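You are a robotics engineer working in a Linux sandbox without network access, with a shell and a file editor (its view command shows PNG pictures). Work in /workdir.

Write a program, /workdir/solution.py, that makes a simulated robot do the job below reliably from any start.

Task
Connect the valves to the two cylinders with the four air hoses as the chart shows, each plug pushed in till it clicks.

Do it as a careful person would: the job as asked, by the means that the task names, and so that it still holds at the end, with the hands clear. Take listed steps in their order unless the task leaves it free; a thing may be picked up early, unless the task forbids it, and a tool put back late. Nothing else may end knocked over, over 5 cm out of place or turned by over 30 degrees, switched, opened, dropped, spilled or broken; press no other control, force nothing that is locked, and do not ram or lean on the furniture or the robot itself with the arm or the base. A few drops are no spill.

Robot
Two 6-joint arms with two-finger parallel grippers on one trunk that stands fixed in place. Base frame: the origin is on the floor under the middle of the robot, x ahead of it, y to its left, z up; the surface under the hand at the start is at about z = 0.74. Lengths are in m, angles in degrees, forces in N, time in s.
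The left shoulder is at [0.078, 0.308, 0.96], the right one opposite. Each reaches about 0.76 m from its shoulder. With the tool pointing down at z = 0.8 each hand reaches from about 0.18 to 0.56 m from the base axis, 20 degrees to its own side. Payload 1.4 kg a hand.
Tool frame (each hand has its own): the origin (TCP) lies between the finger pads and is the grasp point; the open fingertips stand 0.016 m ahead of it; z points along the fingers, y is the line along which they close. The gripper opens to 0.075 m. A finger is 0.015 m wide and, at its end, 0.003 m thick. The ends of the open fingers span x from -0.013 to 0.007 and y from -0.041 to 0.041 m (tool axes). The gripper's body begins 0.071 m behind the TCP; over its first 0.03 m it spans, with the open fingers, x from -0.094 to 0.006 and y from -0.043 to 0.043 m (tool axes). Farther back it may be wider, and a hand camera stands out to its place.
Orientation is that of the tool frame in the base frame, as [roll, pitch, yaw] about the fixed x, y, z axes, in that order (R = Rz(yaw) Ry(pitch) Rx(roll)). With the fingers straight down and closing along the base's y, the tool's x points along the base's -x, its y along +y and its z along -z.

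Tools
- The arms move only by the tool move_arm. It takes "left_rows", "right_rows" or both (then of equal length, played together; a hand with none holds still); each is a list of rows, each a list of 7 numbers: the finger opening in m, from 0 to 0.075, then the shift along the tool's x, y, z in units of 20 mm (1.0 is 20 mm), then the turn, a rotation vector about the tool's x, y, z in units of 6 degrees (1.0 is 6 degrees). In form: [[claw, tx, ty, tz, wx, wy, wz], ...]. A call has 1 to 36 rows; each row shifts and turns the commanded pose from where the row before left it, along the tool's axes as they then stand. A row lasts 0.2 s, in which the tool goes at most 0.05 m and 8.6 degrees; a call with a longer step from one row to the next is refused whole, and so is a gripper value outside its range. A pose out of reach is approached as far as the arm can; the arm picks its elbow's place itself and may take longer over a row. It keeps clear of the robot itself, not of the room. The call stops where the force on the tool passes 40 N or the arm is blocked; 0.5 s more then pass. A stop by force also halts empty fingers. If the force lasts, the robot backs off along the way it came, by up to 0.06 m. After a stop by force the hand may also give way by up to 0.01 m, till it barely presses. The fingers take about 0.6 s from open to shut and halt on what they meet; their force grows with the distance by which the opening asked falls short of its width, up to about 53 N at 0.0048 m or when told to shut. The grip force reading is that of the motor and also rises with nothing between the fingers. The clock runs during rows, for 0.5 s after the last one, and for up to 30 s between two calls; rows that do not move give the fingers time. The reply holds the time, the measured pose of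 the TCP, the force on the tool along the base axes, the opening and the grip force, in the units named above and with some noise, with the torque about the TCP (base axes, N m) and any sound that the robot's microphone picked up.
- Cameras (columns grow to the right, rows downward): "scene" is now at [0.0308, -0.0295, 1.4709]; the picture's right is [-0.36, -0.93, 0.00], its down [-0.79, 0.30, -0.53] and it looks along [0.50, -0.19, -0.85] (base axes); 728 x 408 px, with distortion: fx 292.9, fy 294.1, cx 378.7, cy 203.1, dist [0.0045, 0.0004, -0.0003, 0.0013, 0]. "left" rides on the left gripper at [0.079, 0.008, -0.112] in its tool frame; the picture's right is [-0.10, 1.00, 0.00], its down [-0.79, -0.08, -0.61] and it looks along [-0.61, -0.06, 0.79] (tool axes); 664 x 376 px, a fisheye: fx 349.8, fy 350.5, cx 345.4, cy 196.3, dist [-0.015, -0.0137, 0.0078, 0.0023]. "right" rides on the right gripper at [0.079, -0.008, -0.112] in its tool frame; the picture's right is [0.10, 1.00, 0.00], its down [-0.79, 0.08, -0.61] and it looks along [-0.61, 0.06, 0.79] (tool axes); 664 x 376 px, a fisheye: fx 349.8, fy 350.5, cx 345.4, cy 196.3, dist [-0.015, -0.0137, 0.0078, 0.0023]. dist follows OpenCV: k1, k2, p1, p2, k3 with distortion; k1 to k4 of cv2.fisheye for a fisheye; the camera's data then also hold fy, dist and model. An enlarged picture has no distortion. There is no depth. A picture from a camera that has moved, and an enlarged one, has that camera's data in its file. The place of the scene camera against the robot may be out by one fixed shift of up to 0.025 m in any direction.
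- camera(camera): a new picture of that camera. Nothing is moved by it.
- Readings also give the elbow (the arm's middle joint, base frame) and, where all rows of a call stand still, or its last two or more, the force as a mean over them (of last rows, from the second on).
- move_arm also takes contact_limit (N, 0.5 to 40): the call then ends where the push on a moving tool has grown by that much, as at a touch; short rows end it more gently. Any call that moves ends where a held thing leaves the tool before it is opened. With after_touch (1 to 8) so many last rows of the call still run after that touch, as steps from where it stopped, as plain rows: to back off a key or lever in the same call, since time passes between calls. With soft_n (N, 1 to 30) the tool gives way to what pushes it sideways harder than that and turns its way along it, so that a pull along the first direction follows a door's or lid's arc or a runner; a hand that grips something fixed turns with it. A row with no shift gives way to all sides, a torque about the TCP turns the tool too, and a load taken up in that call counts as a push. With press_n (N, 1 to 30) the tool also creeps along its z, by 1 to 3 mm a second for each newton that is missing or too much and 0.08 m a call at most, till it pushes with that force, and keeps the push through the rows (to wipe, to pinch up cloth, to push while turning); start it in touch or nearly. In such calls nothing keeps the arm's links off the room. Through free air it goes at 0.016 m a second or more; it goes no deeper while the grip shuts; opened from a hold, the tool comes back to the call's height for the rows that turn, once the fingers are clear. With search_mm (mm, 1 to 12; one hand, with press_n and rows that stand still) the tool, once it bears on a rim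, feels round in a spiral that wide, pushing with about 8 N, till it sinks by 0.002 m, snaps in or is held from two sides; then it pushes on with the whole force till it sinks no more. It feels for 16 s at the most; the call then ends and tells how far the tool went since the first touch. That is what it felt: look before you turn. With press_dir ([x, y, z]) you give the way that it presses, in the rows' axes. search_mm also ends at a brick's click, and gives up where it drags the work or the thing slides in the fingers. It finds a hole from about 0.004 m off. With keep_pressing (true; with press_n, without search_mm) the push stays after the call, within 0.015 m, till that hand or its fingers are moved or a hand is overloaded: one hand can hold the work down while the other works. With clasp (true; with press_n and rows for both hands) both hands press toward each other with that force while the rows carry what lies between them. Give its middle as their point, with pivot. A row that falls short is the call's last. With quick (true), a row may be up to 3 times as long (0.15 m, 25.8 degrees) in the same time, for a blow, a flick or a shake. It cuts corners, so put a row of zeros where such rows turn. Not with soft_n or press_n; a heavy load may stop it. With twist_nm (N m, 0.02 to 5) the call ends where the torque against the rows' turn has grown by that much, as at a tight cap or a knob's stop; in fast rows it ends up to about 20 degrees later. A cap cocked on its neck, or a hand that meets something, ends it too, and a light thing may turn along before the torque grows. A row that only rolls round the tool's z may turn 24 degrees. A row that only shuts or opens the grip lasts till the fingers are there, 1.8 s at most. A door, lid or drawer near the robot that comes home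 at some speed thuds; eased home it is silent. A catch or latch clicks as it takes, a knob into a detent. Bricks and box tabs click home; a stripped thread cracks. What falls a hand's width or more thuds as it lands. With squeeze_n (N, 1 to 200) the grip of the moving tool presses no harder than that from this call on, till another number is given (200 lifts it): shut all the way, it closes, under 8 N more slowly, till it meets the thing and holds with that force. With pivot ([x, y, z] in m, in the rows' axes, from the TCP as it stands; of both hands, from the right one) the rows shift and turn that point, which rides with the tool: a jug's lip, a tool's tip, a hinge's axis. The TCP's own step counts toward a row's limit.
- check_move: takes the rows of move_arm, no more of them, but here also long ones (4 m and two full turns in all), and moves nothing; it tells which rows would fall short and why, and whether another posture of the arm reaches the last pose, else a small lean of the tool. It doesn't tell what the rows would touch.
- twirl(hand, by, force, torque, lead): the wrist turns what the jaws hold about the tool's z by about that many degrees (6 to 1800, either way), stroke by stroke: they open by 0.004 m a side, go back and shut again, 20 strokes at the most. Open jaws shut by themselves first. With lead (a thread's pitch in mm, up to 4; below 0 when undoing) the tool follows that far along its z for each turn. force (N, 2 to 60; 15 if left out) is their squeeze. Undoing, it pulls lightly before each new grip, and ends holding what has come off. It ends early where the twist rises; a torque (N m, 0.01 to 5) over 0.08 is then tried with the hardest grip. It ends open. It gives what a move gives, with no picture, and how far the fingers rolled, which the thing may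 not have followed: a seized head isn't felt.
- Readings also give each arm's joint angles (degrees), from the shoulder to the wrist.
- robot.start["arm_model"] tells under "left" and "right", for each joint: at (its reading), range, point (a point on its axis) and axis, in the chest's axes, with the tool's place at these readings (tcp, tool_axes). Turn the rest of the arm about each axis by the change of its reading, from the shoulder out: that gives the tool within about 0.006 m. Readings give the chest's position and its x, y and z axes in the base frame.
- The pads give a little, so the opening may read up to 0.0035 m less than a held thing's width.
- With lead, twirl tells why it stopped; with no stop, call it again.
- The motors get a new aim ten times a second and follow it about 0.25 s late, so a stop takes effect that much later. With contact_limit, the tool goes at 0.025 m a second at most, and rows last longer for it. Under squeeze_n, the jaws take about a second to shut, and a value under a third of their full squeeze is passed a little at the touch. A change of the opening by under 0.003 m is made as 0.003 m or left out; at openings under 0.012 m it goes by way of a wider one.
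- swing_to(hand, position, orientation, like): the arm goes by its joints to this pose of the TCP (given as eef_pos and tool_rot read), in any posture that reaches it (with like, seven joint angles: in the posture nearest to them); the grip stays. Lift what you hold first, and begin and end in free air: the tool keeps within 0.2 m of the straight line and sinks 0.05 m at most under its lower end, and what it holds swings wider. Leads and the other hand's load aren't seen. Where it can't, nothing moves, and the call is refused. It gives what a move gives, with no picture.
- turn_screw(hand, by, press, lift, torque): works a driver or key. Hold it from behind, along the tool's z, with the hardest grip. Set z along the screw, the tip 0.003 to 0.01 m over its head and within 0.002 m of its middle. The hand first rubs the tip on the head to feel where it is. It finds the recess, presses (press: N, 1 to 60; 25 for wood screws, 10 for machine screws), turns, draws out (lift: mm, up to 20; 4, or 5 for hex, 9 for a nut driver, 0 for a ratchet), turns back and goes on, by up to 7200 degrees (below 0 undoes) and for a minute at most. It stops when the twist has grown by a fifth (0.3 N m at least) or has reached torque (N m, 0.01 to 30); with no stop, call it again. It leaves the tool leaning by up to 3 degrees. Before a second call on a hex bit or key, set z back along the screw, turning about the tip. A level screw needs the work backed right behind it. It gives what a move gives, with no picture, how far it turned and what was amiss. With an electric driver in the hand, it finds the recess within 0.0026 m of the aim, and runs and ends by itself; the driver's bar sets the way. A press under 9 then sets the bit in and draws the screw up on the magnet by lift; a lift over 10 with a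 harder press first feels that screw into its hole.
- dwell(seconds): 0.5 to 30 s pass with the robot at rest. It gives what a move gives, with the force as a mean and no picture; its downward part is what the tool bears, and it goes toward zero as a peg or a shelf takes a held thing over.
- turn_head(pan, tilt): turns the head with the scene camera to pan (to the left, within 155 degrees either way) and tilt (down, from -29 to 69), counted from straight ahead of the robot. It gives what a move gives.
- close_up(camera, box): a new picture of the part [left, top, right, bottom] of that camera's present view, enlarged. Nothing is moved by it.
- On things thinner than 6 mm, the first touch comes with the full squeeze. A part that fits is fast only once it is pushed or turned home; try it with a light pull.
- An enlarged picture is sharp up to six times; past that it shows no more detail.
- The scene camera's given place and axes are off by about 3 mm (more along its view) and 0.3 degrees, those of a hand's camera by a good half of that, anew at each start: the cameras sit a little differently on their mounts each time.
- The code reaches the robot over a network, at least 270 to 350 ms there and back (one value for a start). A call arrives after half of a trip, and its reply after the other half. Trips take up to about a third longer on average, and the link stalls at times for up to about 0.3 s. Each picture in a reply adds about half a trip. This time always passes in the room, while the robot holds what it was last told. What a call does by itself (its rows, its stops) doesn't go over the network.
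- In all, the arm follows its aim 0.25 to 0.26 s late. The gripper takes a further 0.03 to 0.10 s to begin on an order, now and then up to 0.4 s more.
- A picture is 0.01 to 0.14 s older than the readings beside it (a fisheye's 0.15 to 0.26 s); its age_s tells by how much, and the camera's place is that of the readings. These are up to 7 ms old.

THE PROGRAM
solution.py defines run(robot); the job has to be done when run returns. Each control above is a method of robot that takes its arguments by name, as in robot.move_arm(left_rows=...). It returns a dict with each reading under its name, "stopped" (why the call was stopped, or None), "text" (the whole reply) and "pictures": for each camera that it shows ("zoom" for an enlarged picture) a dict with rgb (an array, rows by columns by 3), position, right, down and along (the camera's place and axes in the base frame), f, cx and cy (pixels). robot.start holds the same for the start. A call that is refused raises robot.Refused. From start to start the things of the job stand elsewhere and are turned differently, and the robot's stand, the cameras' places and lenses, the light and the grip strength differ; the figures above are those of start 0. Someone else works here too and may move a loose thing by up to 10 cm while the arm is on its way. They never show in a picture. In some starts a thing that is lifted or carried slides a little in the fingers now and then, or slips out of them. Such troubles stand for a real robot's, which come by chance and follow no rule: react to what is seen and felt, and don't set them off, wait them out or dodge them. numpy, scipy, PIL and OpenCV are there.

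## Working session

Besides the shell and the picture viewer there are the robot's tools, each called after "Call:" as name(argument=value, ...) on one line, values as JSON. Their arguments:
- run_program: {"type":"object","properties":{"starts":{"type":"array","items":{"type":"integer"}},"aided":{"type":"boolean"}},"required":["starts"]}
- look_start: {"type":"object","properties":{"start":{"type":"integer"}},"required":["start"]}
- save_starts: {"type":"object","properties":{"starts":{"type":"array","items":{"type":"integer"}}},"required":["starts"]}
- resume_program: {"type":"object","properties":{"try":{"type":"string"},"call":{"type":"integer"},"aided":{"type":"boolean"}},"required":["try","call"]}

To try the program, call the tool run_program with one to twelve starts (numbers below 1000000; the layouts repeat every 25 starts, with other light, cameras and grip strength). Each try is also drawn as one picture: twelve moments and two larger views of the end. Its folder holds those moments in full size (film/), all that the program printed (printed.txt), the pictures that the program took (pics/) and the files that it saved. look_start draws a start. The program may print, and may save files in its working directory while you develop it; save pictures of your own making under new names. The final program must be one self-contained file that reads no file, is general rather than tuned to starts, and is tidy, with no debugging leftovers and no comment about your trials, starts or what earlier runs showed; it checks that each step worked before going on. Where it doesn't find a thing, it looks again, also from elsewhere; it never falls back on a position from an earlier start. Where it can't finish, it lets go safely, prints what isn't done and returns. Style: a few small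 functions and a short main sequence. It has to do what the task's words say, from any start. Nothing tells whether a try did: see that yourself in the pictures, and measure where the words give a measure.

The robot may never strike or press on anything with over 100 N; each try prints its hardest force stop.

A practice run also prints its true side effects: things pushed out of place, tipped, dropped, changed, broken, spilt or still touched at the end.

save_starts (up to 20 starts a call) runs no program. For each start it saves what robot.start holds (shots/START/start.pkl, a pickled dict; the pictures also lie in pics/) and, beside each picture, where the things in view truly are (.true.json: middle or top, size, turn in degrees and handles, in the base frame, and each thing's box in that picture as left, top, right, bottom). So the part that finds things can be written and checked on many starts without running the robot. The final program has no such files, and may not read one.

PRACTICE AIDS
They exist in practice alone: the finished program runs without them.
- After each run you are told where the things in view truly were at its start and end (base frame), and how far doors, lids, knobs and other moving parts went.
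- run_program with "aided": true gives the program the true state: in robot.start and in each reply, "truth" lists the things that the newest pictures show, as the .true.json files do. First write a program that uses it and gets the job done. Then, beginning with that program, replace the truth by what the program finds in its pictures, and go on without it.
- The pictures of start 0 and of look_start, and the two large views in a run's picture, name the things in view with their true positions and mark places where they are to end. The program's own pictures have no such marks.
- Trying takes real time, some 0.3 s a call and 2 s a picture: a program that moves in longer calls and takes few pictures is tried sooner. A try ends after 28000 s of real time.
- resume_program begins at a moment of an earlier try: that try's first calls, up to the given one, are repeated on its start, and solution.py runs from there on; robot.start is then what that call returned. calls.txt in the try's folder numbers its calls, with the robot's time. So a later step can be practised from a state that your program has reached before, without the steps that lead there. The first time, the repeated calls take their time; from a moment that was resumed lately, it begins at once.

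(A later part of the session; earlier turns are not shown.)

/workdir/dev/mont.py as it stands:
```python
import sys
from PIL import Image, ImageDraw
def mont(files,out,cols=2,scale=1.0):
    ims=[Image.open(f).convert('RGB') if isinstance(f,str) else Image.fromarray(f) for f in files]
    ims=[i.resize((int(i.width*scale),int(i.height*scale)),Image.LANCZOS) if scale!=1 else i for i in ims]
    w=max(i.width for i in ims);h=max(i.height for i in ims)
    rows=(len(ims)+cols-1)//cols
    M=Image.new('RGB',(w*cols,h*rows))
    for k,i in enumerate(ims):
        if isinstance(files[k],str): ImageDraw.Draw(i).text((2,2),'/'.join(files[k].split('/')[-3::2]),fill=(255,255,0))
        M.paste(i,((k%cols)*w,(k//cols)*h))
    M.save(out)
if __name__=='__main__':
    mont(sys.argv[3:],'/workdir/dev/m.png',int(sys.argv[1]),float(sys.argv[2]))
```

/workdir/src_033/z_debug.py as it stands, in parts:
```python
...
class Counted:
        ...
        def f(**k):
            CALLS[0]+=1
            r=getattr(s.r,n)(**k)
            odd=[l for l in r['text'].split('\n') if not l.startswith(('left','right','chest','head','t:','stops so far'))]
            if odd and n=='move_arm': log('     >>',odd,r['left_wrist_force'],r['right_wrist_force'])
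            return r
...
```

Call:
run_program(starts=[203,216,221,210,222,209,213,220,202,218,217,212])

```text
start 203: the program ran to its end; ended at 857 s after 369 calls; force stops 0; side effects: none; picture: runs/035_start203/film.png
truly, at the start (base frame, m): blue air hose middle [0.489, 0.307, 0.744]; blue hose plug middle [0.319, 0.241, 0.749], turned 135.0 degrees; blue hose plug middle [0.667, 0.269, 0.749], turned -126.0 degrees; black air hose middle [0.574, -0.382, 0.744]; black hose plug middle [0.396, -0.342, 0.749], turned 54.0 degrees; black hose plug middle [0.745, -0.318, 0.749], turned -46.0 degrees; yellow air hose middle [0.594, 0.431, 0.744]; yellow hose plug middle [0.411, 0.428, 0.749], turned 114.0 degrees; yellow hose plug middle [0.747, 0.332, 0.749], turned -146.0 degrees; red air hose middle [0.491, -0.484, 0.744]; red hose plug middle [0.322, -0.415, 0.749], turned 45.0 degrees; red hose plug middle [0.67, -0.448, 0.749], turned -55.0 degrees
truly, at the end (base frame, m): blue air hose middle [0.372, 0.13, 0.768]; blue hose plug middle [0.467, 0.035, 0.782], turned -90.0 degrees; blue hose plug middle [0.466, 0.225, 0.782], turned -90.0 degrees; black air hose middle [0.366, 0.052, 0.77]; black hose plug middle [0.467, 0.12, 0.782], turned -90.0 degrees; black hose plug middle [0.467, -0.015, 0.782], turned -90.0 degrees; yellow air hose middle [0.378, -0.177, 0.773]; yellow hose plug middle [0.467, -0.29, 0.782], turned -90.0 degrees; yellow hose plug middle [0.467, -0.065, 0.782], turned -90.0 degrees; red air hose middle [0.364, -0.157, 0.766]; red hose plug middle [0.467, -0.115, 0.782], turned -91.0 degrees; red hose plug middle [0.467, -0.2, 0.782], turned -90.0 degrees
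369 All eight plugs clicked in.

start 216: the program ran to its end; ended at 892 s after 404 calls; force stops 0; side effects: none; picture: runs/035_start216/film.png
truly, at the start (base frame, m): blue air hose middle [0.583, 0.417, 0.744]; blue hose plug middle [0.41, 0.358, 0.749], turned 132.0 degrees; blue hose plug middle [0.759, 0.371, 0.749], turned -128.0 degrees; black air hose middle [0.61, -0.358, 0.744]; black hose plug middle [0.432, -0.317, 0.749], turned 54.0 degrees; black hose plug middle [0.78, -0.295, 0.749], turned -46.0 degrees; yellow air hose middle [0.488, 0.471, 0.744]; yellow hose plug middle [0.326, 0.386, 0.749], turned 141.0 degrees; yellow hose plug middle [0.669, 0.452, 0.749], turned -119.0 degrees; red air hose middle [0.569, -0.468, 0.744]; red hose plug middle [0.39, -0.432, 0.749], turned 55.0 degrees; red hose plug middle [0.738, -0.4, 0.749], turned -45.0 degrees
truly, at the end (base frame, m): blue air hose middle [0.372, 0.18, 0.767]; blue hose plug middle [0.467, 0.085, 0.782], turned -90.0 degrees; blue hose plug middle [0.467, 0.275, 0.782], turned -90.0 degrees; black air hose middle [0.366, 0.102, 0.769]; black hose plug middle [0.467, 0.17, 0.782], turned -91.0 degrees; black hose plug middle [0.467, 0.035, 0.782], turned -90.0 degrees; yellow air hose middle [0.378, -0.127, 0.772]; yellow hose plug middle [0.467, -0.24, 0.782], turned -90.0 degrees; yellow hose plug middle [0.467, -0.015, 0.782], turned -90.0 degrees; red air hose middle [0.364, -0.107, 0.765]; red hose plug middle [0.467, -0.065, 0.782], turned -91.0 degrees; red hose plug middle [0.467, -0.15, 0.782], turned -89.0 degrees
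404 All eight plugs clicked in.

start 221: the program ran to its end; ended at 1027 s after 465 calls; force stops 0; side effects: none; picture: runs/035_start221/film.png
truly, at the start (base frame, m): blue air hose middle [0.555, 0.345, 0.744]; blue hose plug middle [0.395, 0.258, 0.749], turned 142.0 degrees; blue hose plug middle [0.737, 0.329, 0.749], turned -118.0 degrees; black air hose middle [0.604, -0.348, 0.744]; black hose plug middle [0.433, -0.286, 0.749], turned 47.0 degrees; black hose plug middle [0.782, -0.306, 0.749], turned -53.0 degrees; yellow air hose middle [0.549, 0.432, 0.744]; yellow hose plug middle [0.382, 0.359, 0.749], turned 137.0 degrees; yellow hose plug middle [0.728, 0.4, 0.749], turned -123.0 degrees; red air hose middle [0.508, -0.408, 0.744]; red hose plug middle [0.358, -0.305, 0.749], turned 32.0 degrees; red hose plug middle [0.69, -0.412, 0.749], turned -68.0 degrees
truly, at the end (base frame, m): blue air hose middle [0.373, 0.13, 0.766]; blue hose plug middle [0.467, 0.035, 0.782], turned -90.0 degrees; blue hose plug middle [0.467, 0.225, 0.782], turned -90.0 degrees; black air hose middle [0.366, 0.052, 0.767]; black hose plug middle [0.467, 0.12, 0.782], turned -90.0 degrees; black hose plug middle [0.467, -0.015, 0.782], turned -90.0 degrees; yellow air hose middle [0.378, -0.177, 0.773]; yellow hose plug middle [0.467, -0.29, 0.782], turned -90.0 degrees; yellow hose plug middle [0.467, -0.065, 0.782], turned -90.0 degrees; red air hose middle [0.364, -0.157, 0.765]; red hose plug middle [0.467, -0.115, 0.782], turned -90.0 degrees; red hose plug middle [0.467, -0.2, 0.782], turned -90.0 degrees
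27 The blue hose: it slipped out of the fingers.
225 The black hose: the plug didn't click into port B.
465 All eight plugs clicked in.

start 210: the program ran to its end; ended at 917 s after 402 calls; force stops 0; side effects: none; picture: runs/035_start210/film.png
truly, at the start (base frame, m): blue air hose middle [0.584, 0.422, 0.755]; blue hose plug middle [0.407, 0.392, 0.749], turned 124.0 degrees; blue hose plug middle [0.755, 0.358, 0.749], turned -136.0 degrees; black air hose middle [0.59, -0.346, 0.746]; black hose plug middle [0.422, -0.283, 0.749], turned 43.0 degrees; black hose plug middle [0.761, -0.293, 0.749], turned -47.0 degrees; yellow air hose middle [0.522, 0.492, 0.744]; yellow hose plug middle [0.341, 0.473, 0.749], turned 119.0 degrees; yellow hose plug middle [0.684, 0.407, 0.749], turned -141.0 degrees; red air hose middle [0.561, -0.37, 0.744]; red hose plug middle [0.382, -0.369, 0.749], turned 66.0 degrees; red hose plug middle [0.701, -0.259, 0.749], turned -24.0 degrees; gauge beam middle [0.498, -0.728, 0.748], turned 0.0 degrees
truly, at the end (base frame, m): blue air hose middle [0.373, 0.226, 0.777]; blue hose plug middle [0.467, 0.135, 0.782], turned -90.0 degrees; blue hose plug middle [0.467, 0.325, 0.782], turned -90.0 degrees; black air hose middle [0.366, 0.151, 0.773]; black hose plug middle [0.467, 0.22, 0.782], turned -90.0 degrees; black hose plug middle [0.467, 0.085, 0.782], turned -89.0 degrees; yellow air hose middle [0.378, -0.077, 0.772]; yellow hose plug middle [0.467, -0.19, 0.782], turned -90.0 degrees; yellow hose plug middle [0.467, 0.035, 0.782], turned -90.0 degrees; red air hose middle [0.364, -0.057, 0.766]; red hose plug middle [0.467, -0.015, 0.782], turned -90.0 degrees; red hose plug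 middle [0.467, -0.1, 0.782], turned -89.0 degrees; gauge beam middle [0.498, -0.728, 0.748], turned 0.0 degrees
221 The red hose: the right arm: stopped in row 4 (right hand): the held thing left the tool; the commanded pose is now the measured one.
231 The red hose: the fingers stand on something.
402 All eight plugs clicked in.

start 222: the program ran to its end; ended at 837 s after 370 calls; force stops 0; side effects: none; picture: runs/035_start222/film.png
truly, at the start (base frame, m): blue air hose middle [0.546, 0.301, 0.744]; blue hose plug middle [0.377, 0.232, 0.749], turned 136.0 degrees; blue hose plug middle [0.725, 0.265, 0.749], turned -125.0 degrees; black air hose middle [0.526, -0.355, 0.746]; black hose plug middle [0.36, -0.283, 0.749], turned 41.0 degrees; black hose plug middle [0.707, -0.324, 0.749], turned -59.0 degrees; yellow air hose middle [0.616, 0.428, 0.744]; yellow hose plug middle [0.433, 0.424, 0.749], turned 114.0 degrees; yellow hose plug middle [0.769, 0.329, 0.749], turned -146.0 degrees; red air hose middle [0.576, -0.38, 0.744]; red hose plug middle [0.434, -0.276, 0.749], turned 26.0 degrees; red hose plug middle [0.754, -0.368, 0.749], turned -61.0 degrees
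truly, at the end (base frame, m): blue air hose middle [0.372, 0.13, 0.767]; blue hose plug middle [0.467, 0.035, 0.782], turned -90.0 degrees; blue hose plug middle [0.467, 0.225, 0.782], turned -90.0 degrees; black air hose middle [0.366, 0.051, 0.769]; black hose plug middle [0.467, 0.12, 0.782], turned -90.0 degrees; black hose plug middle [0.467, -0.015, 0.782], turned -89.0 degrees; yellow air hose middle [0.378, -0.178, 0.771]; yellow hose plug middle [0.467, -0.29, 0.781], turned -90.0 degrees; yellow hose plug middle [0.467, -0.065, 0.782], turned -90.0 degrees; red air hose middle [0.364, -0.157, 0.764]; red hose plug middle [0.467, -0.115, 0.782], turned -90.0 degrees; red hose plug middle [0.467, -0.2, 0.782], turned -90.0 degrees
370 All eight plugs clicked in.

start 209: the program ran to its end; ended at 871 s after 372 calls; force stops 0; side effects: none; picture: runs/035_start209/film.png
truly, at the start (base frame, m): blue air hose middle [0.52, 0.411, 0.744]; blue hose plug middle [0.35, 0.345, 0.749], turned 134.0 degrees; blue hose plug middle [0.698, 0.371, 0.749], turned -126.0 degrees; black air hose middle [0.595, -0.294, 0.744]; black hose plug middle [0.413, -0.274, 0.749], turned 61.0 degrees; black hose plug middle [0.757, -0.21, 0.749], turned -39.0 degrees; yellow air hose middle [0.497, 0.534, 0.744]; yellow hose plug middle [0.316, 0.506, 0.749], turned 122.0 degrees; yellow hose plug middle [0.662, 0.457, 0.749], turned -138.0 degrees; red air hose middle [0.587, -0.396, 0.744]; red hose plug middle [0.405, -0.397, 0.749], turned 67.0 degrees; red hose plug middle [0.739, -0.295, 0.749], turned -33.0 degrees
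truly, at the end (base frame, m): blue air hose middle [0.372, 0.23, 0.767]; blue hose plug middle [0.467, 0.135, 0.782], turned -90.0 degrees; blue hose plug middle [0.467, 0.325, 0.782], turned -90.0 degrees; black air hose middle [0.366, 0.152, 0.768]; black hose plug middle [0.467, 0.22, 0.782], turned -90.0 degrees; black hose plug middle [0.467, 0.085, 0.782], turned -90.0 degrees; yellow air hose middle [0.378, -0.077, 0.771]; yellow hose plug middle [0.467, -0.19, 0.782], turned -91.0 degrees; yellow hose plug middle [0.467, 0.035, 0.782], turned -90.0 degrees; red air hose middle [0.364, -0.057, 0.764]; red hose plug middle [0.467, -0.015, 0.782], turned -91.0 degrees; red hose plug middle [0.467, -0.1, 0.782], turned -90.0 degrees; gauge beam middle [0.498, -0.728, 0.748], turned 0.0 degrees
372 All eight plugs clicked in.

start 213: the program ran to its end; ended at 908 s after 404 calls; force stops 0; side effects: none; picture: runs/035_start213/film.png
truly, at the start (base frame, m): blue air hose middle [0.562, 0.292, 0.744]; blue hose plug middle [0.39, 0.231, 0.749], turned 133.0 degrees; blue hose plug middle [0.739, 0.247, 0.749], turned -127.0 degrees; black air hose middle [0.595, -0.371, 0.744]; black hose plug middle [0.435, -0.283, 0.749], turned 38.0 degrees; black hose plug middle [0.777, -0.355, 0.749], turned -62.0 degrees; yellow air hose middle [0.493, 0.385, 0.744]; yellow hose plug middle [0.319, 0.33, 0.749], turned 131.0 degrees; yellow hose plug middle [0.669, 0.335, 0.749], turned -129.0 degrees; red air hose middle [0.508, -0.507, 0.744]; red hose plug middle [0.337, -0.442, 0.749], turned 46.0 degrees; red hose plug middle [0.686, -0.467, 0.749], turned -54.0 degrees
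truly, at the end (base frame, m): blue air hose middle [0.372, 0.13, 0.767]; blue hose plug middle [0.467, 0.035, 0.782], turned -90.0 degrees; blue hose plug middle [0.467, 0.225, 0.782], turned -90.0 degrees; black air hose middle [0.366, 0.052, 0.768]; black hose plug middle [0.467, 0.12, 0.782], turned -91.0 degrees; black hose plug middle [0.467, -0.015, 0.782], turned -90.0 degrees; yellow air hose middle [0.378, -0.177, 0.772]; yellow hose plug middle [0.467, -0.29, 0.782], turned -90.0 degrees; yellow hose plug middle [0.467, -0.065, 0.782], turned -90.0 degrees; red air hose middle [0.364, -0.156, 0.765]; red hose plug middle [0.467, -0.115, 0.782], turned -91.0 degrees; red hose plug middle [0.467, -0.2, 0.782], turned -90.0 degrees
132 The black hose: the right arm can't reach the port.
404 All eight plugs clicked in.

start 220: the program ran to its end; ended at 951 s after 418 calls; force stops 0; side effects: none; picture: runs/035_start220/film.png
truly, at the start (base frame, m): blue air hose middle [0.57, 0.268, 0.744]; blue hose plug middle [0.396, 0.211, 0.749], turned 131.0 degrees; blue hose plug middle [0.745, 0.22, 0.749], turned -129.0 degrees; black air hose middle [0.575, -0.435, 0.746]; black hose plug middle [0.414, -0.359, 0.749], turned 40.0 degrees; black hose plug middle [0.759, -0.418, 0.749], turned -60.0 degrees; yellow air hose middle [0.47, 0.421, 0.744]; yellow hose plug middle [0.305, 0.344, 0.749], turned 138.0 degrees; yellow hose plug middle [0.651, 0.392, 0.749], turned -122.0 degrees; red air hose middle [0.489, -0.514, 0.744]; red hose plug middle [0.314, -0.466, 0.749], turned 51.0 degrees; red hose plug middle [0.663, -0.457, 0.749], turned -48.0 degrees
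truly, at the end (base frame, m): blue air hose middle [0.372, 0.13, 0.767]; blue hose plug middle [0.467, 0.035, 0.782], turned -90.0 degrees; blue hose plug middle [0.467, 0.225, 0.782], turned -90.0 degrees; black air hose middle [0.367, 0.065, 0.774]; black hose plug middle [0.467, 0.12, 0.782], turned -90.0 degrees; black hose plug middle [0.467, -0.015, 0.782], turned -90.0 degrees; yellow air hose middle [0.377, -0.176, 0.774]; yellow hose plug middle [0.466, -0.29, 0.782], turned -92.0 degrees; yellow hose plug middle [0.467, -0.065, 0.782], turned -90.0 degrees; red air hose middle [0.369, -0.144, 0.764]; red hose plug middle [0.467, -0.115, 0.782], turned -91.0 degrees; red hose plug middle [0.467, -0.2, 0.782], turned -89.0 degrees
378 The yellow hose: the plug sticks in its port.
418 All eight plugs clicked in.

start 202: the program ran to its end; ended at 899 s after 407 calls; force stops 0; side effects: none; picture: runs/035_start202/film.png
truly, at the start (base frame, m): blue air hose middle [0.592, 0.273, 0.746]; blue hose plug middle [0.441, 0.177, 0.749], turned 148.0 degrees; blue hose plug middle [0.772, 0.258, 0.749], turned -120.0 degrees; black air hose middle [0.47, -0.384, 0.75]; black hose plug middle [0.319, -0.284, 0.749], turned 33.0 degrees; black hose plug middle [0.653, -0.385, 0.749], turned -67.0 degrees; yellow air hose middle [0.519, 0.256, 0.744]; yellow hose plug middle [0.352, 0.192, 0.749], turned 137.0 degrees; yellow hose plug middle [0.695, 0.209, 0.749], turned -128.0 degrees; red air hose middle [0.597, -0.464, 0.744]; red hose plug middle [0.431, -0.389, 0.749], turned 42.0 degrees; red hose plug middle [0.777, -0.436, 0.749], turned -58.0 degrees
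truly, at the end (base frame, m): blue air hose middle [0.372, 0.08, 0.77]; blue hose plug middle [0.467, -0.015, 0.782], turned -90.0 degrees; blue hose plug middle [0.467, 0.175, 0.782], turned -90.0 degrees; black air hose middle [0.365, 0.004, 0.778]; black hose plug middle [0.467, 0.07, 0.782], turned -90.0 degrees; black hose plug middle [0.467, -0.065, 0.782], turned -90.0 degrees; yellow air hose middle [0.378, -0.227, 0.772]; yellow hose plug middle [0.467, -0.34, 0.782], turned -90.0 degrees; yellow hose plug middle [0.467, -0.115, 0.782], turned -90.0 degrees; red air hose middle [0.364, -0.206, 0.765]; red hose plug middle [0.467, -0.165, 0.782], turned -91.0 degrees; red hose plug middle [0.467, -0.25, 0.782], turned -90.0 degrees
273 The red hose: the plug didn't click into port C.
407 All eight plugs clicked in.

start 218: the program ran to its end; ended at 830 s after 366 calls; force stops 0; side effects: none; picture: runs/035_start218/film.png
truly, at the start (base frame, m): blue air hose middle [0.513, 0.284, 0.744]; blue hose plug middle [0.335, 0.24, 0.749], turned 128.0 degrees; blue hose plug middle [0.689, 0.229, 0.749], turned -129.0 degrees; black air hose middle [0.576, -0.372, 0.744]; black hose plug middle [0.421, -0.275, 0.749], turned 35.0 degrees; black hose plug middle [0.758, -0.367, 0.749], turned -65.0 degrees; yellow air hose middle [0.566, 0.32, 0.747]; yellow hose plug middle [0.443, 0.2, 0.749], turned 166.0 degrees; red air hose middle [0.549, -0.52, 0.744]; red hose plug middle [0.369, -0.495, 0.749], turned 59.0 degrees; red hose plug middle [0.714, -0.442, 0.749], turned -41.0 degrees
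truly, at the end (base frame, m): blue air hose middle [0.372, 0.13, 0.77]; blue hose plug middle [0.467, 0.035, 0.782], turned -90.0 degrees; blue hose plug middle [0.467, 0.225, 0.782], turned -91.0 degrees; black air hose middle [0.367, 0.052, 0.766]; black hose plug middle [0.467, 0.12, 0.782], turned -91.0 degrees; black hose plug middle [0.467, -0.015, 0.782], turned -89.0 degrees; yellow air hose middle [0.378, -0.177, 0.773]; yellow hose plug middle [0.467, -0.29, 0.782], turned -90.0 degrees; yellow hose plug middle [0.467, -0.065, 0.782], turned -90.0 degrees; red air hose middle [0.364, -0.157, 0.766]; red hose plug middle [0.467, -0.115, 0.782], turned -90.0 degrees; red hose plug middle [0.467, -0.2, 0.782], turned -90.0 degrees
366 All eight plugs clicked in.

start 217: the program ran to its end; ended at 851 s after 367 calls; force stops 0; side effects: none; picture: runs/035_start217/film.png
truly, at the start (base frame, m): blue air hose middle [0.587, 0.346, 0.744]; blue hose plug middle [0.419, 0.277, 0.749], turned 136.0 degrees; black air hose middle [0.609, -0.37, 0.744]; black hose plug middle [0.435, -0.314, 0.749], turned 49.0 degrees; yellow air hose middle [0.548, 0.436, 0.744]; yellow hose plug middle [0.372, 0.387, 0.749], turned 129.0 degrees; yellow hose plug middle [0.721, 0.379, 0.749], turned -131.0 degrees; red air hose middle [0.506, -0.397, 0.745]; red hose plug middle [0.339, -0.323, 0.749], turned 43.0 degrees; red hose plug middle [0.685, -0.367, 0.749], turned -58.0 degrees
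truly, at the end (base frame, m): blue air hose middle [0.372, 0.13, 0.767]; blue hose plug middle [0.467, 0.035, 0.782], turned -90.0 degrees; blue hose plug middle [0.467, 0.225, 0.782], turned -90.0 degrees; black air hose middle [0.366, 0.052, 0.77]; black hose plug middle [0.467, 0.12, 0.782], turned -90.0 degrees; black hose plug middle [0.467, -0.015, 0.782], turned -90.0 degrees; yellow air hose middle [0.378, -0.178, 0.772]; yellow hose plug middle [0.467, -0.29, 0.782], turned -90.0 degrees; yellow hose plug middle [0.467, -0.065, 0.782], turned -90.0 degrees; red air hose middle [0.364, -0.157, 0.765]; red hose plug middle [0.467, -0.115, 0.782], turned -90.0 degrees; red hose plug middle [0.467, -0.2, 0.782], turned -90.0 degrees
367 All eight plugs clicked in.

start 212: the program ran to its end; ended at 888 s after 396 calls; force stops 0; side effects: none; picture: runs/035_start212/film.png
truly, at the start (base frame, m): blue air hose middle [0.561, 0.281, 0.746]; blue hose plug middle [0.392, 0.222, 0.749], turned 135.0 degrees; black air hose middle [0.546, -0.344, 0.744]; black hose plug middle [0.368, -0.306, 0.749], turned 55.0 degrees; black hose plug middle [0.716, -0.277, 0.749], turned -45.0 degrees; yellow air hose middle [0.602, 0.278, 0.744]; yellow hose plug middle [0.428, 0.22, 0.749], turned 130.0 degrees; red air hose middle [0.544, -0.46, 0.744]; red hose plug middle [0.362, -0.447, 0.749], turned 62.0 degrees
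truly, at the end (base frame, m): blue air hose middle [0.372, 0.13, 0.767]; blue hose plug middle [0.467, 0.035, 0.782], turned -90.0 degrees; blue hose plug middle [0.467, 0.225, 0.782], turned -90.0 degrees; black air hose middle [0.366, 0.052, 0.769]; black hose plug middle [0.467, 0.12, 0.782], turned -90.0 degrees; black hose plug middle [0.467, -0.015, 0.782], turned -90.0 degrees; yellow air hose middle [0.378, -0.178, 0.773]; yellow hose plug middle [0.467, -0.29, 0.782], turned -90.0 degrees; yellow hose plug middle [0.467, -0.065, 0.782], turned -90.0 degrees; red air hose middle [0.364, -0.156, 0.766]; red hose plug middle [0.467, -0.115, 0.782], turned -91.0 degrees; red hose plug middle [0.467, -0.2, 0.782], turned -89.0 degrees
146 The black hose: the right arm can't reach the port.
396 All eight plugs clicked in.
```

```bash
cd /workdir; f(){ echo "== $1"; awk -v a=$2 -v b=$3 '$1>=a && $1<=b' runs/035_start$1/log.txt | grep -v 'creep\| port ' | sed -E 's/ +/ /g' | cut -c1-170; }; f 221 160 228; f 213 112 134; f 212 126 148
```

```text
== 221
162 down [-0. 2.2 0.8] [ 0. -0.3 -0.3] 0 [-0.3 -0.8 0. ]
163 gap 0.0145 [ 0. -0.5 0.1]
163 lay [-75. 20. 8.7] [20. 0. 0.] 0.038
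165 >> ["stopped in row 1 (right hand): the force on the tool changed by as much as was asked; the commanded pose now lies on the row's line, as far along as the tool got
169 pick black left [-80.9 24.9 8.7] [35. 0. 0.] fwd for B
171 loose [-80.2 31.6 11.4] [31.3 -0.8 0. ] 149
173 loose [-76.6 31.3 10.1] [31.5 -1. 0. ] 128
176 down [-0.7 -0.1 -1.5] [-0.1 0.1 0.1] 1.6 [-1.3 0.1 3. ]
177 gap 0.0145 [ 0.9 -0.6 1.5]
181 held [-3.2 -1.8 1. ] [ 0.4 -17.4 0. ] 110 0.0145
186 held [-4.3 -1.6 1. ] [ 0.4 -17. -0. ] 112 0.0145
190 touch [ 5.9 -0.2 -1.3] [-0.1 0.8 0.2] [-2.1 0.4 -0.4]
191 13 N [ 6.2 -0.4 -1.8] [-0.5 2.6 0.4] [-3.2 0.6 -0.6] False
193 draw out [49. 1.7 2. ] [ 0.6 6.5 -0.8] [ 1.8 0.1 -0.4]
201 held [-4.2 -1.5 0.7] [ 0.1 -16.9 0.1] 113 0.0145
205 touch [ 6.2 -0.7 -0.5] [-0.3 0.5 0.3] [-2.1 1.1 0.1]
206 13 N [ 6.2 -1.5 -2.6] [-0.6 2.2 0. ] [-1.2 0.1 -0.1] False
208 draw out [47.8 1.3 -1.2] [ 0.7 6.5 -0.7] [ 0.2 0.2 -0.8]
214 held [-3.9 -1.5 0.9] [ 0.1 -16.9 0.1] 113 0.0145
219 touch [ 4.9 1.1 -1.8] [-0.1 1.1 -0. ] [-1.5 -0.2 -0.4]
220 13 N [ 5.1 1. -2.6] [-0.2 3.1 -0.1] [-4.5 1. 1. ] False
222 draw out [48.6 -0.3 -1. ] [ 0.8 6.7 -0.7] [ 1. -0.9 -0.9]
222 lay [-75. 20. 8.7] [20. 0. 0.] 0.038
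228 pick black left [-84.8 22.9 8.7] [30. 0. 0.] fwd for B
== 213
112 loose [-162.5 -1.4 11.9] [101. -3.1 0. ] 127
115 down [0.9 2.5 0.1] [-0.1 -0.1 -0.5] 0 [-0.8 0.5 1. ]
116 gap 0.0145 [-0.9 0. 0.5]
120 held [ 3.9 -1.1 -0.5] [-0.2 -1. -0. ] 102 0.0145
125 held [ 3.9 -1.3 -0.5] [-0.2 -1. 0. ] 112 0.0145
129 touch [ 8.2 0.5 -1. ] [ 0.2 0.2 -0.1] [-1.7 -1.9 -1.5]
129 lay [-75. 20. 8.7] [20. 0. 0.] 0.039
131 >> ["stopped in row 1 (right hand): the force on the tool changed by as much as was asked; the commanded pose now lies on the row's line, as far along as the tool got
132 !! The black hose: the right arm can't reach the port.
== 212
126 loose [-159.8 -5.4 10.8] [102.1 -0.2 0. ] 132
129 down [ 0.4 0.4 -0.4] [-0.1 -0.2 0.1] 0.2 [-0.7 -0.2 2.4]
130 gap 0.0143 [ 0.5 -1.1 0.7]
134 held [-2.7 -0.1 1.4] [ 0.3 0.5 -0. ] 98 0.0143
139 held [-3.1 -0.2 1.5] [ 0.2 0.7 -0. ] 108 0.0143
143 touch [ -4.3 -8.9 -13.4] [ 0.6 3.1 -2.3] [ 0.5 0.8 -0.2]
143 lay [-75. 20. 8.7] [20. 0. 0.] 0.04
146 !! The black hose: the right arm can't reach the port.
```

```bash
cd /workdir; f(){ echo "== $1"; awk -v a=$2 -v b=$3 '$1>=a && $1<=b' runs/035_start$1/log.txt | grep -v 'creep\| port ' | sed -E 's/ +/ /g' | cut -c1-170; }; f 220 335 410; f 202 205 275; f 210 205 245
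```

```text
== 220
337 held [-2.5 0.9 2.2] [-0.1 -0.1 0. ] 114 0.0145
341 touch [ 2.6 -0.5 -0.5] [ 0.1 1.4 -0.4] [-2.8 -0.7 2.8]
342 13 N [ 9.6 -1.3 0. ] [-0.3 1.7 -0.5] [-2.8 -0.4 3.4] False
343 >> ['heard: snap', 'stopped in row 13 (right hand): the arm was blocked; the commanded pose is now the measured one'] [-0.2, -1.4, -0.8] [-1.9, 0.2, -2.0]
344 push 27 [14.3 -1.3 0.7] [-0.2 0.6 -0.3] [-6.3 -0.3 7.4] True
345 pull [12.9 -2.5 0. ] [-0.4 0.3 -0.3] [-1. 0.3 4.1]
351 pick yellow right [-162.6 16.6 8.7] [65. 0. 0.] fwd for 3
353 loose [-161.8 16.7 8.1] [70.6 -0.8 -0. ] 136
355 loose [-160.9 16.4 9.4] [70.9 -0.5 -0. ] 131
358 down [0.1 0.7 0.4] [ 0. -0.4 0. ] 0 [-1. -0.5 0. ]
359 gap 0.0145 [-1. -0.7 1. ]
362 held [-0.5 1.3 1.3] [0.5 1. 0. ] 98 0.0145
368 held [-0.4 1. 1.4] [ 0.3 1. -0. ] 116 0.0145
372 touch [ 4.4 -0.5 -0.3] [ 0.1 0.8 -0.6] [-5.7 -3.3 4. ]
373 13 N [16.4 -0.7 0.3] [ 0. 0.6 -0.1] [-0.1 0.1 3.3] False
374 push 24 [17.7 -0.9 0.6] [-0.1 0.5 0.1] [0.2 0.9 2.2] False
376 draw out [ 6.6 1.6 -0.1] [ 0.7 -2.2 -1.2] [10.6 1.3 0.5]
378 !! The yellow hose: the plug sticks in its port.
381 pick yellow right [-154.7 23.5 8.7] [70. 0. 0.] fwd for 3
383 loose [-154.3 23.2 8.9] [72. 0.1 -0. ] 131
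385 loose [-153.4 22.7 10.1] [71.4 0.6 0. ] 129
388 down [ 0.7 -0.1 0.1] [ 0.1 -0.4 0.2] 0 [-0.6 0.8 0.8]
389 gap 0.0145 [-0.7 -0.3 0.4]
392 held [ 6. 1.8 -1.1] [ 0.3 -0.9 -0. ] 106 0.0145
397 held [ 4.5 1.6 -0.3] [ 0.3 -0.5 0. ] 107 0.0145
401 touch [ 7.9 -0.8 -1. ] [ 0.1 0.3 -0.2] [-2. -0.7 1.1]
402 13 N [14.9 -0.4 -0.1] [ 0.3 0.5 -0. ] [0.5 1.3 2.2] False
403 >> ['heard: snap'] [0.4, 0.1, -1.2] [0.9, 0.7, -0.7]
403 push 24 [20. -0.9 0.2] [ 0. -0. 0.5] [ 0.9 0.7 -0.7] True
404 pull [17. 1.2 -1.1] [0.5 0.5 0.3] [ 2.4 -0.8 0.6]
== 202
205 held [-0.1 1. 1.8] [0.5 0.2 0. ] 94 0.0145
209 touch [ 3.4 -0.8 0.4] [ 0. 1.4 -0.3] [-4.4 0.3 2.4]
210 13 N [10.5 -0.8 0.7] [ 0.4 2.1 -0.1] [-5.1 -0.9 3. ] False
211 >> ['heard: snap', 'stopped in row 15 (right hand): the arm was blocked; the commanded pose is now the measured one'] [-1.3, -0.7, 0.0] [0.6, -1.0, -2.6]
212 push 24 [15.4 -1.2 1.6] [0.1 1. 0.3] [-3.9 0.5 3.4] True
213 pull [13.7 0. 1. ] [0.4 1.1 0.2] [0.6 1.5 4.7]
219 pick red right [ -56. -302.7 8.7] [-25. 0. 0.] fwd for C
221 loose [ -52.8 -303.1 7.8] [-24.1 -1.6 0. ] 132
223 loose [ -53.1 -303.7 8.9] [-24. -0.6 0. ] 102
226 down [-0.6 -1.1 0.9] [-0.2 -0.2 0.3] 0 [ 0.5 0.4 -0.3]
227 gap 0.0145 [-0.4 -0.1 0.3]
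230 held [-3.3 1.3 1.6] [ 0.1 0.8 -0. ] 104 0.0145
235 held [-3. 1.2 2.1] [ 0.1 0.9 -0. ] 105 0.0145
239 touch [ 1.1 0.2 -4.4] [-0.1 1.5 -0.1] [-2.8 0.5 -0.1]
240 13 N [ 1.2 0.4 -6.5] [0.2 3.4 0.2] [-2.3 0. 0.9] False
242 draw out [56.8 -4.2 -7.5] [-0.5 7.4 0.7] [ 0.5 -0.6 0.9]
248 held [-3.4 0.2 2. ] [0.2 0.9 0. ] 110 0.0145
252 touch [ 0.7 -0.1 -4.4] [-0.1 2. -0.1] [-2.8 -0.4 -0.9]
253 13 N [ 0.9 -0.4 -7. ] [0.1 3.7 0.1] [ 0.1 -0.6 -1.4] False
255 draw out [52.8 -1.1 -9.4] [-0.6 7.3 0.3] [ 1.8 -0.1 -0.4]
263 held [-3.4 0.9 2.1] [0.3 0.9 0. ] 108 0.0145
267 touch [ 0.9 -0.3 -4.7] [ 0.4 1.9 -0. ] [-2.4 -0.8 1. ]
268 13 N [ 1.1 -0.3 -7.3] [0.5 3.6 0.1] [-2.6 -0.1 0.2] False
270 draw out [ 54. -2. -10.2] [-0.3 7. 0.1] [ 0.4 -0.6 -0.9]
270 lay [-120. -345. 8.7] [-40. 0. 0.] 0.112
== 210
206 down [-0.3 0.9 0.4] [-0.1 -0.1 -0.1] 0 [0.5 0. 1.7]
207 gap 0.0145 [0.1 0.4 0.3]
211 held [-3.1 -1.3 1.7] [0.2 0.8 0. ] 106 0.0145
217 held [-3.6 -1.4 2.1] [ 0.2 1. -0. ] 113 0.0145
221 >> ['stopped in row 4 (right hand): the held thing left the tool; the commanded pose is now the measured one'] [-0.5, 0.2, -0.5] [0.1, 0.7, 0.6]
221 !! The red hose: the right arm: stopped in row 4 (right hand): the held thing left the tool; the commanded pose is now the measured one.
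224 pick red right [-87.6 17.4 8.7] [55. 0. 0.] fwd for 4
226 loose [-86.6 23.9 9.9] [52.4 0.9 0. ] 128
228 loose [-86.3 24.3 10.8] [52.4 1.3 0. ] 116
231 down [-9.8 -0.6 -4.4] [-0.1 -2.3 0.1] 8.0 [-0.9 -2. 3.5]
231 !! The red hose: the fingers stand on something.
234 fetch red left [-106.8 -15.7 8.7] [54.9 0. 0. ] 0.04
237 down [ -1.1 0.6 -10.2] [-0.1 0.2 -0.2] 10.3 [0.3 0.1 6.7]
238 gap 0.0045 [-0.3 0. -0.3]
238 lay [-165. -40. 8.7] [50. 0. 0.] 0.019
240 >> ["stopped in row 1 (left hand): the force on the tool changed by as much as was asked; the commanded pose now lies on the row's line, as far along as the tool got"
244 pick red right [-146.9 -3.3 8.7] [60. 0. 0.] fwd for 4
```

```bash
cd /workdir; f(){ echo "== $1"; awk -v a=$2 -v b=$3 '$1>=a && $1<=b' runs/035_start$1/log.txt | sed -E 's/ +/ /g' | cut -c1-130; }; f 202 229 253;  f 202 275 300; f 212 133 143; ls runs/035_start220/pics | grep zoom.png | tail -22 | tr '\n' ' '; grep -n "close_up" runs/035_start220/calls.txt | tail -26 | cut -d' ' -f1 | cut -d: -f2| tr '\n' ' '; cat dev/t19.py
```

```text
== 202
229 port C [-0.2 2.5 -1.5] [ 1.8 1.2 -0.1] 507
230 held [-3.3 1.3 1.6] [ 0.1 0.8 -0. ] 104 0.0145
231 creep -0.021 [-22.4 -4.9 -4.2] [-0.1 0.2 -0.7] [0. 0. 0.]
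232 creep -0.016 [-17.2 -3.9 -1.5] [-0.2 0.2 -0.5] [-1.5 2.3 -1.5]
233 creep -0.011 [-11.5 -0.7 -0. ] [-0.1 0.1 -0.4] [-2.4 4.1 -1.9]
234 port C [ 1.1 2.7 -0.3] [ 1.7 1.1 -0. ] 449
235 held [-3. 1.2 2.1] [ 0.1 0.9 -0. ] 105 0.0145
235 port C [ 1.1 2.5 -0.3] [ 1.7 1.1 -0.1] 73
236 creep -0.008 [-8.1 0.9 -0.2] [ 0.2 -0.1 0.2] [-2.6 4.4 -1.8]
237 creep -0.005 [-5.5 0.7 0.5] [ 0.2 0. -0. ] [-2.7 4.1 -1.9]
238 creep -0.002 [-1.7 1. 0.3] [0.1 0. 0.1] [-2.8 3.8 -1.6]
239 touch [ 1.1 0.2 -4.4] [-0.1 1.5 -0.1] [-2.8 0.5 -0.1]
240 13 N [ 1.2 0.4 -6.5] [0.2 3.4 0.2] [-2.3 0. 0.9] False
242 draw out [56.8 -4.2 -7.5] [-0.5 7.4 0.7] [ 0.5 -0.6 0.9]
243 creep -0.021 [-22. -0.9 -0.6] [0.2 0.4 0.2] [0. 0. 0.]
244 creep -0.016 [-17.5 -1. 1.5] [ 0. -0.2 -0.1] [-0.5 0.5 0.1]
245 creep -0.011 [-9.9 0.2 1.3] [ 0.1 -0.5 -0. ] [-0.8 1. 1.1]
246 creep -0.011 [-11. 0.4 0.4] [ 0. 0. -0.1] [-0.2 0.9 1.3]
247 port C [1. 1.8 0.1] [ 1.8 1.1 -0.2] 447
248 held [-3.4 0.2 2. ] [0.2 0.9 0. ] 110 0.0145
248 port C [1.1 1.8 0.1] [ 1.8 1.1 -0.2] 70
249 creep -0.008 [-7.5 0.2 -0.7] [ 0.1 0. -0.1] [-0.1 0.7 1.5]
250 creep -0.005 [-4.7 0.6 0.4] [ 0.1 -0.1 -0.1] [-0. 0.6 1.1]
251 creep -0.002 [-2.5 -0.2 0.1] [-0.1 0.1 0.2] [0.2 0.4 1.1]
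252 touch [ 0.7 -0.1 -4.4] [-0.1 2. -0.1] [-2.8 -0.4 -0.9]
253 13 N [ 0.9 -0.4 -7. ] [0.1 3.7 0.1] [ 0.1 -0.6 -1.4] False
== 202
276 pick red right [-121.2 -336.3 8.7] [-55. 0. 0.] fwd for C
278 loose [-119.1 -338.1 9.2] [-51. -0.8 0. ] 135
280 loose [-118.7 -338.3 9.7] [-51.1 -0.5 0. ] 120
283 down [ 0.6 -0.5 -0.4] [-0.2 0.2 0.1] 0.1 [-1.4 1.1 2.1]
284 gap 0.0145 [-0.4 -0.1 0.4]
286 port C [ 0. 3.1 -0.9] [ 1.8 1.1 -0.1] 498
287 held [-0.4 1.2 1.7] [ 0.4 0.5 -0. ] 93 0.0145
288 creep -0.021 [-26.1 -1.4 -2.5] [ 0.3 0.6 -0.6] [0. 0. 0.]
289 creep -0.016 [-17.7 -0.2 -1.1] [ 0.3 -0.1 -0.5] [-2.7 0.7 0.1]
290 creep -0.011 [-11.5 1.3 -0.1] [ 0.1 -0.2 0.1] [-3.7 0.9 -0. ]
291 creep -0.011 [-10.5 -0.2 0.4] [-0.1 -0.2 0.2] [-4. 0.2 -0. ]
292 port C [ 1.2 0.8 -0.3] [ 1.5 1.1 -0.2] 440
293 held [-1.1 1.2 2.1] [ 0.3 0.8 -0. ] 106 0.0145
293 port C [ 1.4 0.7 -0.3] [ 1.5 1.1 -0.2] 69
294 creep -0.008 [-8.1 -0. -0.8] [ 0.1 0. -0.1] [-3.7 0.3 -0. ]
295 creep -0.005 [-5. -0.6 0.4] [0. 0. 0.2] [-3.9 0.4 -0.3]
296 creep -0.002 [-2.4 0.7 -0.4] [0.1 0.1 0.1] [-3.8 0.7 -0.2]
297 touch [ 1.4 0.1 -0.4] [-0. 1.5 -0. ] [-3.1 0.9 2.4]
298 13 N [ 9.7 -0.4 0.5] [ 0. 1.6 -0.1] [-4.8 -1.4 5.8] False
299 >> ['heard: snap', 'stopped in row 14 (right hand): the arm was blocked; the commanded pose is now the measured one'] [-0.5, 0
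300 push 24 [14.6 -1.3 2. ] [-0.1 0.7 -0. ] [-4.4 1.6 3.7] True
== 212
133 port B [ 6.1 -7.4 4.3] [-1.7 0.7 -1.3] 447
134 held [-2.7 -0.1 1.4] [ 0.3 0.5 -0. ] 98 0.0143
135 creep -0.021 [-22.1 0.8 0.5] [-0.1 0.1 0.3] [0. 0. 0.]
136 creep -0.016 [-17.2 0.2 -1.1] [-0.1 0.1 0.1] [-0.4 -0.4 0.5]
137 creep -0.011 [-10.8 -0. 0.5] [-0.1 -0.1 0.1] [-1.1 -0.5 0.3]
138 port B [ 6.7 -5.8 4.5] [-1.6 0.8 -1.2] 440
139 held [-3.1 -0.2 1.5] [ 0.2 0.7 -0. ] 108 0.0143
139 port B [ 6.7 -5.8 4.5] [-1.6 0.8 -1.2] 89
140 creep -0.008 [-8.5 -0.3 0.5] [ 0. -0.2 0.1] [-1. -0.6 0.4]
141 creep -0.005 [-4.8 0.5 0. ] [-0. -0.2 0. ] [-1.1 -0.4 0.7]
142 creep -0.002 [-1.5 -0. -0.3] [-0. -0.3 0. ] [-1. -0.6 0.6]
143 touch [ -4.3 -8.9 -13.4] [ 0.6 3.1 -2.3] [ 0.5 0.8 -0.2]
143 lay [-75. 20. 8.7] [20. 0. 0.] 0.04
408_zoom.png 413_zoom.png 414_zoom.png 422_zoom.png 427_zoom.png 428_zoom.png 430_zoom.png 432_zoom.png 439_zoom.png 440_zoom.png 444_zoom.png 445_zoom.png 457_zoom.png 458_zoom.png 459_zoom.png 460_zoom.png 461_zoom.png 462_zoom.png 463_zoom.png 464_zoom.png 465_zoom.png 466_zoom.png 351 353 355 361 362 367 368 375 380 381 383 385 391 392 396 397 409 410 411 412 413 414 415 416 417 418 from util import *
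import re
S=[]
for r in sorted(sum((glob.glob(a) for a in sys.argv[1:]),[])):
    out=[]
    for l in open(r+'/log.txt'):
        n=[float(x) for x in re.findall(r'-?\d+\.\d*',l)];w=l.split()
        if w[1]=='pick':side=w[3][0]
        if w[1]=='port':port=w[2]
        if w[1]=='held':held=n[:6]+[int(w[-2])]
        if w[1]=='creep':cr=n[1:4]
        if w[1]=='touch':t=n[:3]
        if w[1]=='13':
            ok=n[0]>7
            out.append(f"{port}{side}({n[1]:.1f},{n[2]:.1f}){'' if ok else 'X'}");S.append((port,ok,n[1],n[2]))
            if not ok: print('   fail',r[5:],w[0],port,'held',held,'creep',cr,'touch',t,'13N',n[:3])
    print(r[5:],*out)
for p in 'AB1234CD':
    a=np.array([s[2:] for s in S if s[0]==p and s[1]]);print(p,len(a),a.mean(0).round(1),a.std(0).round(1))
```

```bash
cd /workdir; cat > dev/pic.py <<'E'
import sys,glob
from mont import mont
def pic(run,call):
    calls=[int(l.split()[0]) for l in open(f'runs/{run}/calls.txt') if 'close_up' in l]
    return sorted(glob.glob(f'runs/{run}/pics/*_zoom.png'),key=lambda f:int(f.split('/')[-1].split('_')[0]))[calls.index(call)]
if __name__=='__main__':
    mont([pic(a.split(':')[0],int(a.split(':')[1])) for a in sys.argv[3:]],'dev/m.png',int(sys.argv[1]),float(sys.argv[2]))
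E
python3 dev/pic.py 3 0.7 035_start220:367 035_start220:375 035_start202:241 035_start202:235 035_start221:185 035_start221:192; python3 dev/t19.py 'runs/03[235]*' | grep -v '^03' | cut -c1-190
```

```text
   fail 032_start104 71 A held [-2.5, 2.4, 3.4, 0.7, -0.0, -0.0, 99] creep [-1.5, 0.0, -1.1] touch [0.5, 1.2, -1.3] 13N [1.5, 1.5, -0.9]
   fail 032_start120 403 D held [-1.2, 1.0, 2.1, -0.1, 1.1, 0.0, 112] creep [-1.8, 0.4, 0.2] touch [0.9, 0.5, -4.8] 13N [1.2, 0.2, -7.4]
   fail 032_start127 252 C held [-3.5, -0.2, 1.9, -0.2, 1.4, 0.0, 101] creep [-1.5, 0.5, 0.6] touch [0.5, 0.7, -5.4] 13N [0.9, 0.8, -8.0]
   fail 033_start105 146 B held [-2.5, 0.9, 1.5, 0.2, 0.7, 0.0, 110] creep [-1.3, -0.5, 0.3] touch [0.4, -0.1, -3.8] 13N [0.7, -0.3, -7.7]
   fail 033_start105 236 4 held [-2.7, -0.3, 1.3, -0.2, 0.9, -0.0, 96] creep [-1.8, 0.4, -0.8] touch [0.0, 1.2, -0.5] 13N [0.3, 0.9, -1.0]
   fail 033_start145 261 C held [-0.9, -0.2, 1.6, 0.3, 0.4, -0.0, 108] creep [-1.2, -0.5, 0.3] touch [1.5, -0.5, -0.3] 13N [1.9, -0.7, 0.2]
   fail 035_start202 240 C held [-3.0, 1.2, 2.1, 0.1, 0.9, -0.0, 105] creep [-1.7, 1.0, 0.3] touch [1.1, 0.2, -4.4] 13N [1.2, 0.4, -6.5]
   fail 035_start202 253 C held [-3.4, 0.2, 2.0, 0.2, 0.9, 0.0, 110] creep [-2.5, -0.2, 0.1] touch [0.7, -0.1, -4.4] 13N [0.9, -0.4, -7.0]
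   fail 035_start202 268 C held [-3.4, 0.9, 2.1, 0.3, 0.9, 0.0, 108] creep [-2.6, 0.2, 0.1] touch [0.9, -0.3, -4.7] 13N [1.1, -0.3, -7.3]
   fail 035_start203 84 A held [-2.2, -1.8, 0.9, 0.4, 0.5, -0.0, 93] creep [-2.3, 0.2, 0.6] touch [0.5, -0.7, -5.3] 13N [0.6, -0.4, -8.5]
   fail 035_start209 311 D held [-3.1, -1.4, 1.8, -0.2, 0.9, 0.0, 102] creep [-1.4, 0.3, 0.6] touch [1.7, -1.0, -3.9] 13N [1.6, -0.9, -6.8]
   fail 035_start212 338 D held [0.4, -0.3, 3.1, -1.1, -5.6, 0.0, 106] creep [-1.1, 0.8, 0.8] touch [0.8, -0.2, -0.3] 13N [1.4, 0.0, 0.1]
   fail 035_start213 157 B held [-2.6, -0.7, 0.4, 0.1, 0.5, -0.0, 115] creep [-2.1, -0.9, 0.6] touch [1.5, 0.1, -0.0] 13N [1.7, 0.2, 0.5]
   fail 035_start213 202 2 held [-3.6, -2.0, 3.3, -0.4, -0.1, 0.0, 101] creep [-2.9, 0.5, -1.1] touch [2.1, -0.2, -1.9] 13N [2.6, -0.9, -3.2]
   fail 035_start216 146 B held [-5.1, -1.4, -1.0, -0.0, 0.6, 0.0, 112] creep [-2.4, -1.0, 0.2] touch [1.2, 0.5, -4.8] 13N [1.1, 0.5, -7.2]
   fail 035_start216 193 2 held [-4.0, -2.1, -0.2, -0.2, 1.0, 0.0, 109] creep [-1.5, 0.7, 0.7] touch [1.3, 0.1, -3.1] 13N [2.0, 0.1, -4.7]
   fail 035_start216 375 3 held [-1.1, -1.1, 2.3, 0.4, 2.0, -0.0, 115] creep [-2.0, 0.6, 0.4] touch [3.0, 0.5, -3.2] 13N [3.0, 0.7, -5.4]
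   fail 035_start220 224 4 held [-2.1, 1.1, 1.7, -0.0, 0.7, -0.0, 103] creep [-1.3, 0.3, -0.3] touch [1.2, -0.0, -3.5] 13N [1.5, -0.1, -7.0]
   fail 035_start220 330 D held [-1.6, 1.1, 1.5, -0.2, 0.2, 0.0, 117] creep [-1.8, 0.4, 0.8] touch [2.5, -1.0, -1.3] 13N [3.7, -0.7, -0.1]
   fail 035_start221 66 1 held [-5.2, -1.8, 1.7, -0.3, 0.5, -0.0, 106] creep [-2.9, -0.7, 0.2] touch [0.8, -1.1, -4.6] 13N [0.6, -1.6, -6.4]
   fail 035_start221 115 A held [-1.1, -2.1, 1.8, 0.0, 0.7, -0.0, 103] creep [-1.7, -0.1, 0.5] touch [1.2, 0.5, -4.9] 13N [1.0, 0.2, -7.7]
   fail 035_start221 191 B held [-4.3, -1.6, 1.0, 0.4, -17.0, -0.0, 112] creep [-2.3, -0.9, 0.7] touch [5.9, -0.2, -1.3] 13N [6.2, -0.4, -1.8]
   fail 035_start221 206 B held [-4.2, -1.5, 0.7, 0.1, -16.9, 0.1, 113] creep [-2.5, -0.4, -0.0] touch [6.2, -0.7, -0.5] 13N [6.2, -1.5, -2.6]
   fail 035_start221 220 B held [-3.9, -1.5, 0.9, 0.1, -16.9, 0.1, 113] creep [-2.0, -0.6, 0.7] touch [4.9, 1.1, -1.8] 13N [5.1, 1.0, -2.6]
   fail 035_start222 83 A held [-2.5, 2.3, 2.9, 0.2, 0.1, 0.0, 99] creep [-1.2, -0.4, 0.5] touch [0.2, 0.3, -4.9] 13N [0.4, 0.6, -7.6]
A 35 [ 0.7 -0.8] [1.  1.9]
B 31 [ 0.7 -0.2] [0.8 1.1]
1 36 [ 0.7 -0.1] [0.6 0.9]
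2 31 [ 0.1 -0.1] [0.8 1.1]
3 37 [0. 0.] [0.7 0.8]
4 36 [0.  0.2] [0.7 0.8]
C 36 [-0.   0.2] [0.9 0.9]
D 36 [-0.1 -0. ] [0.9 0.8]
```

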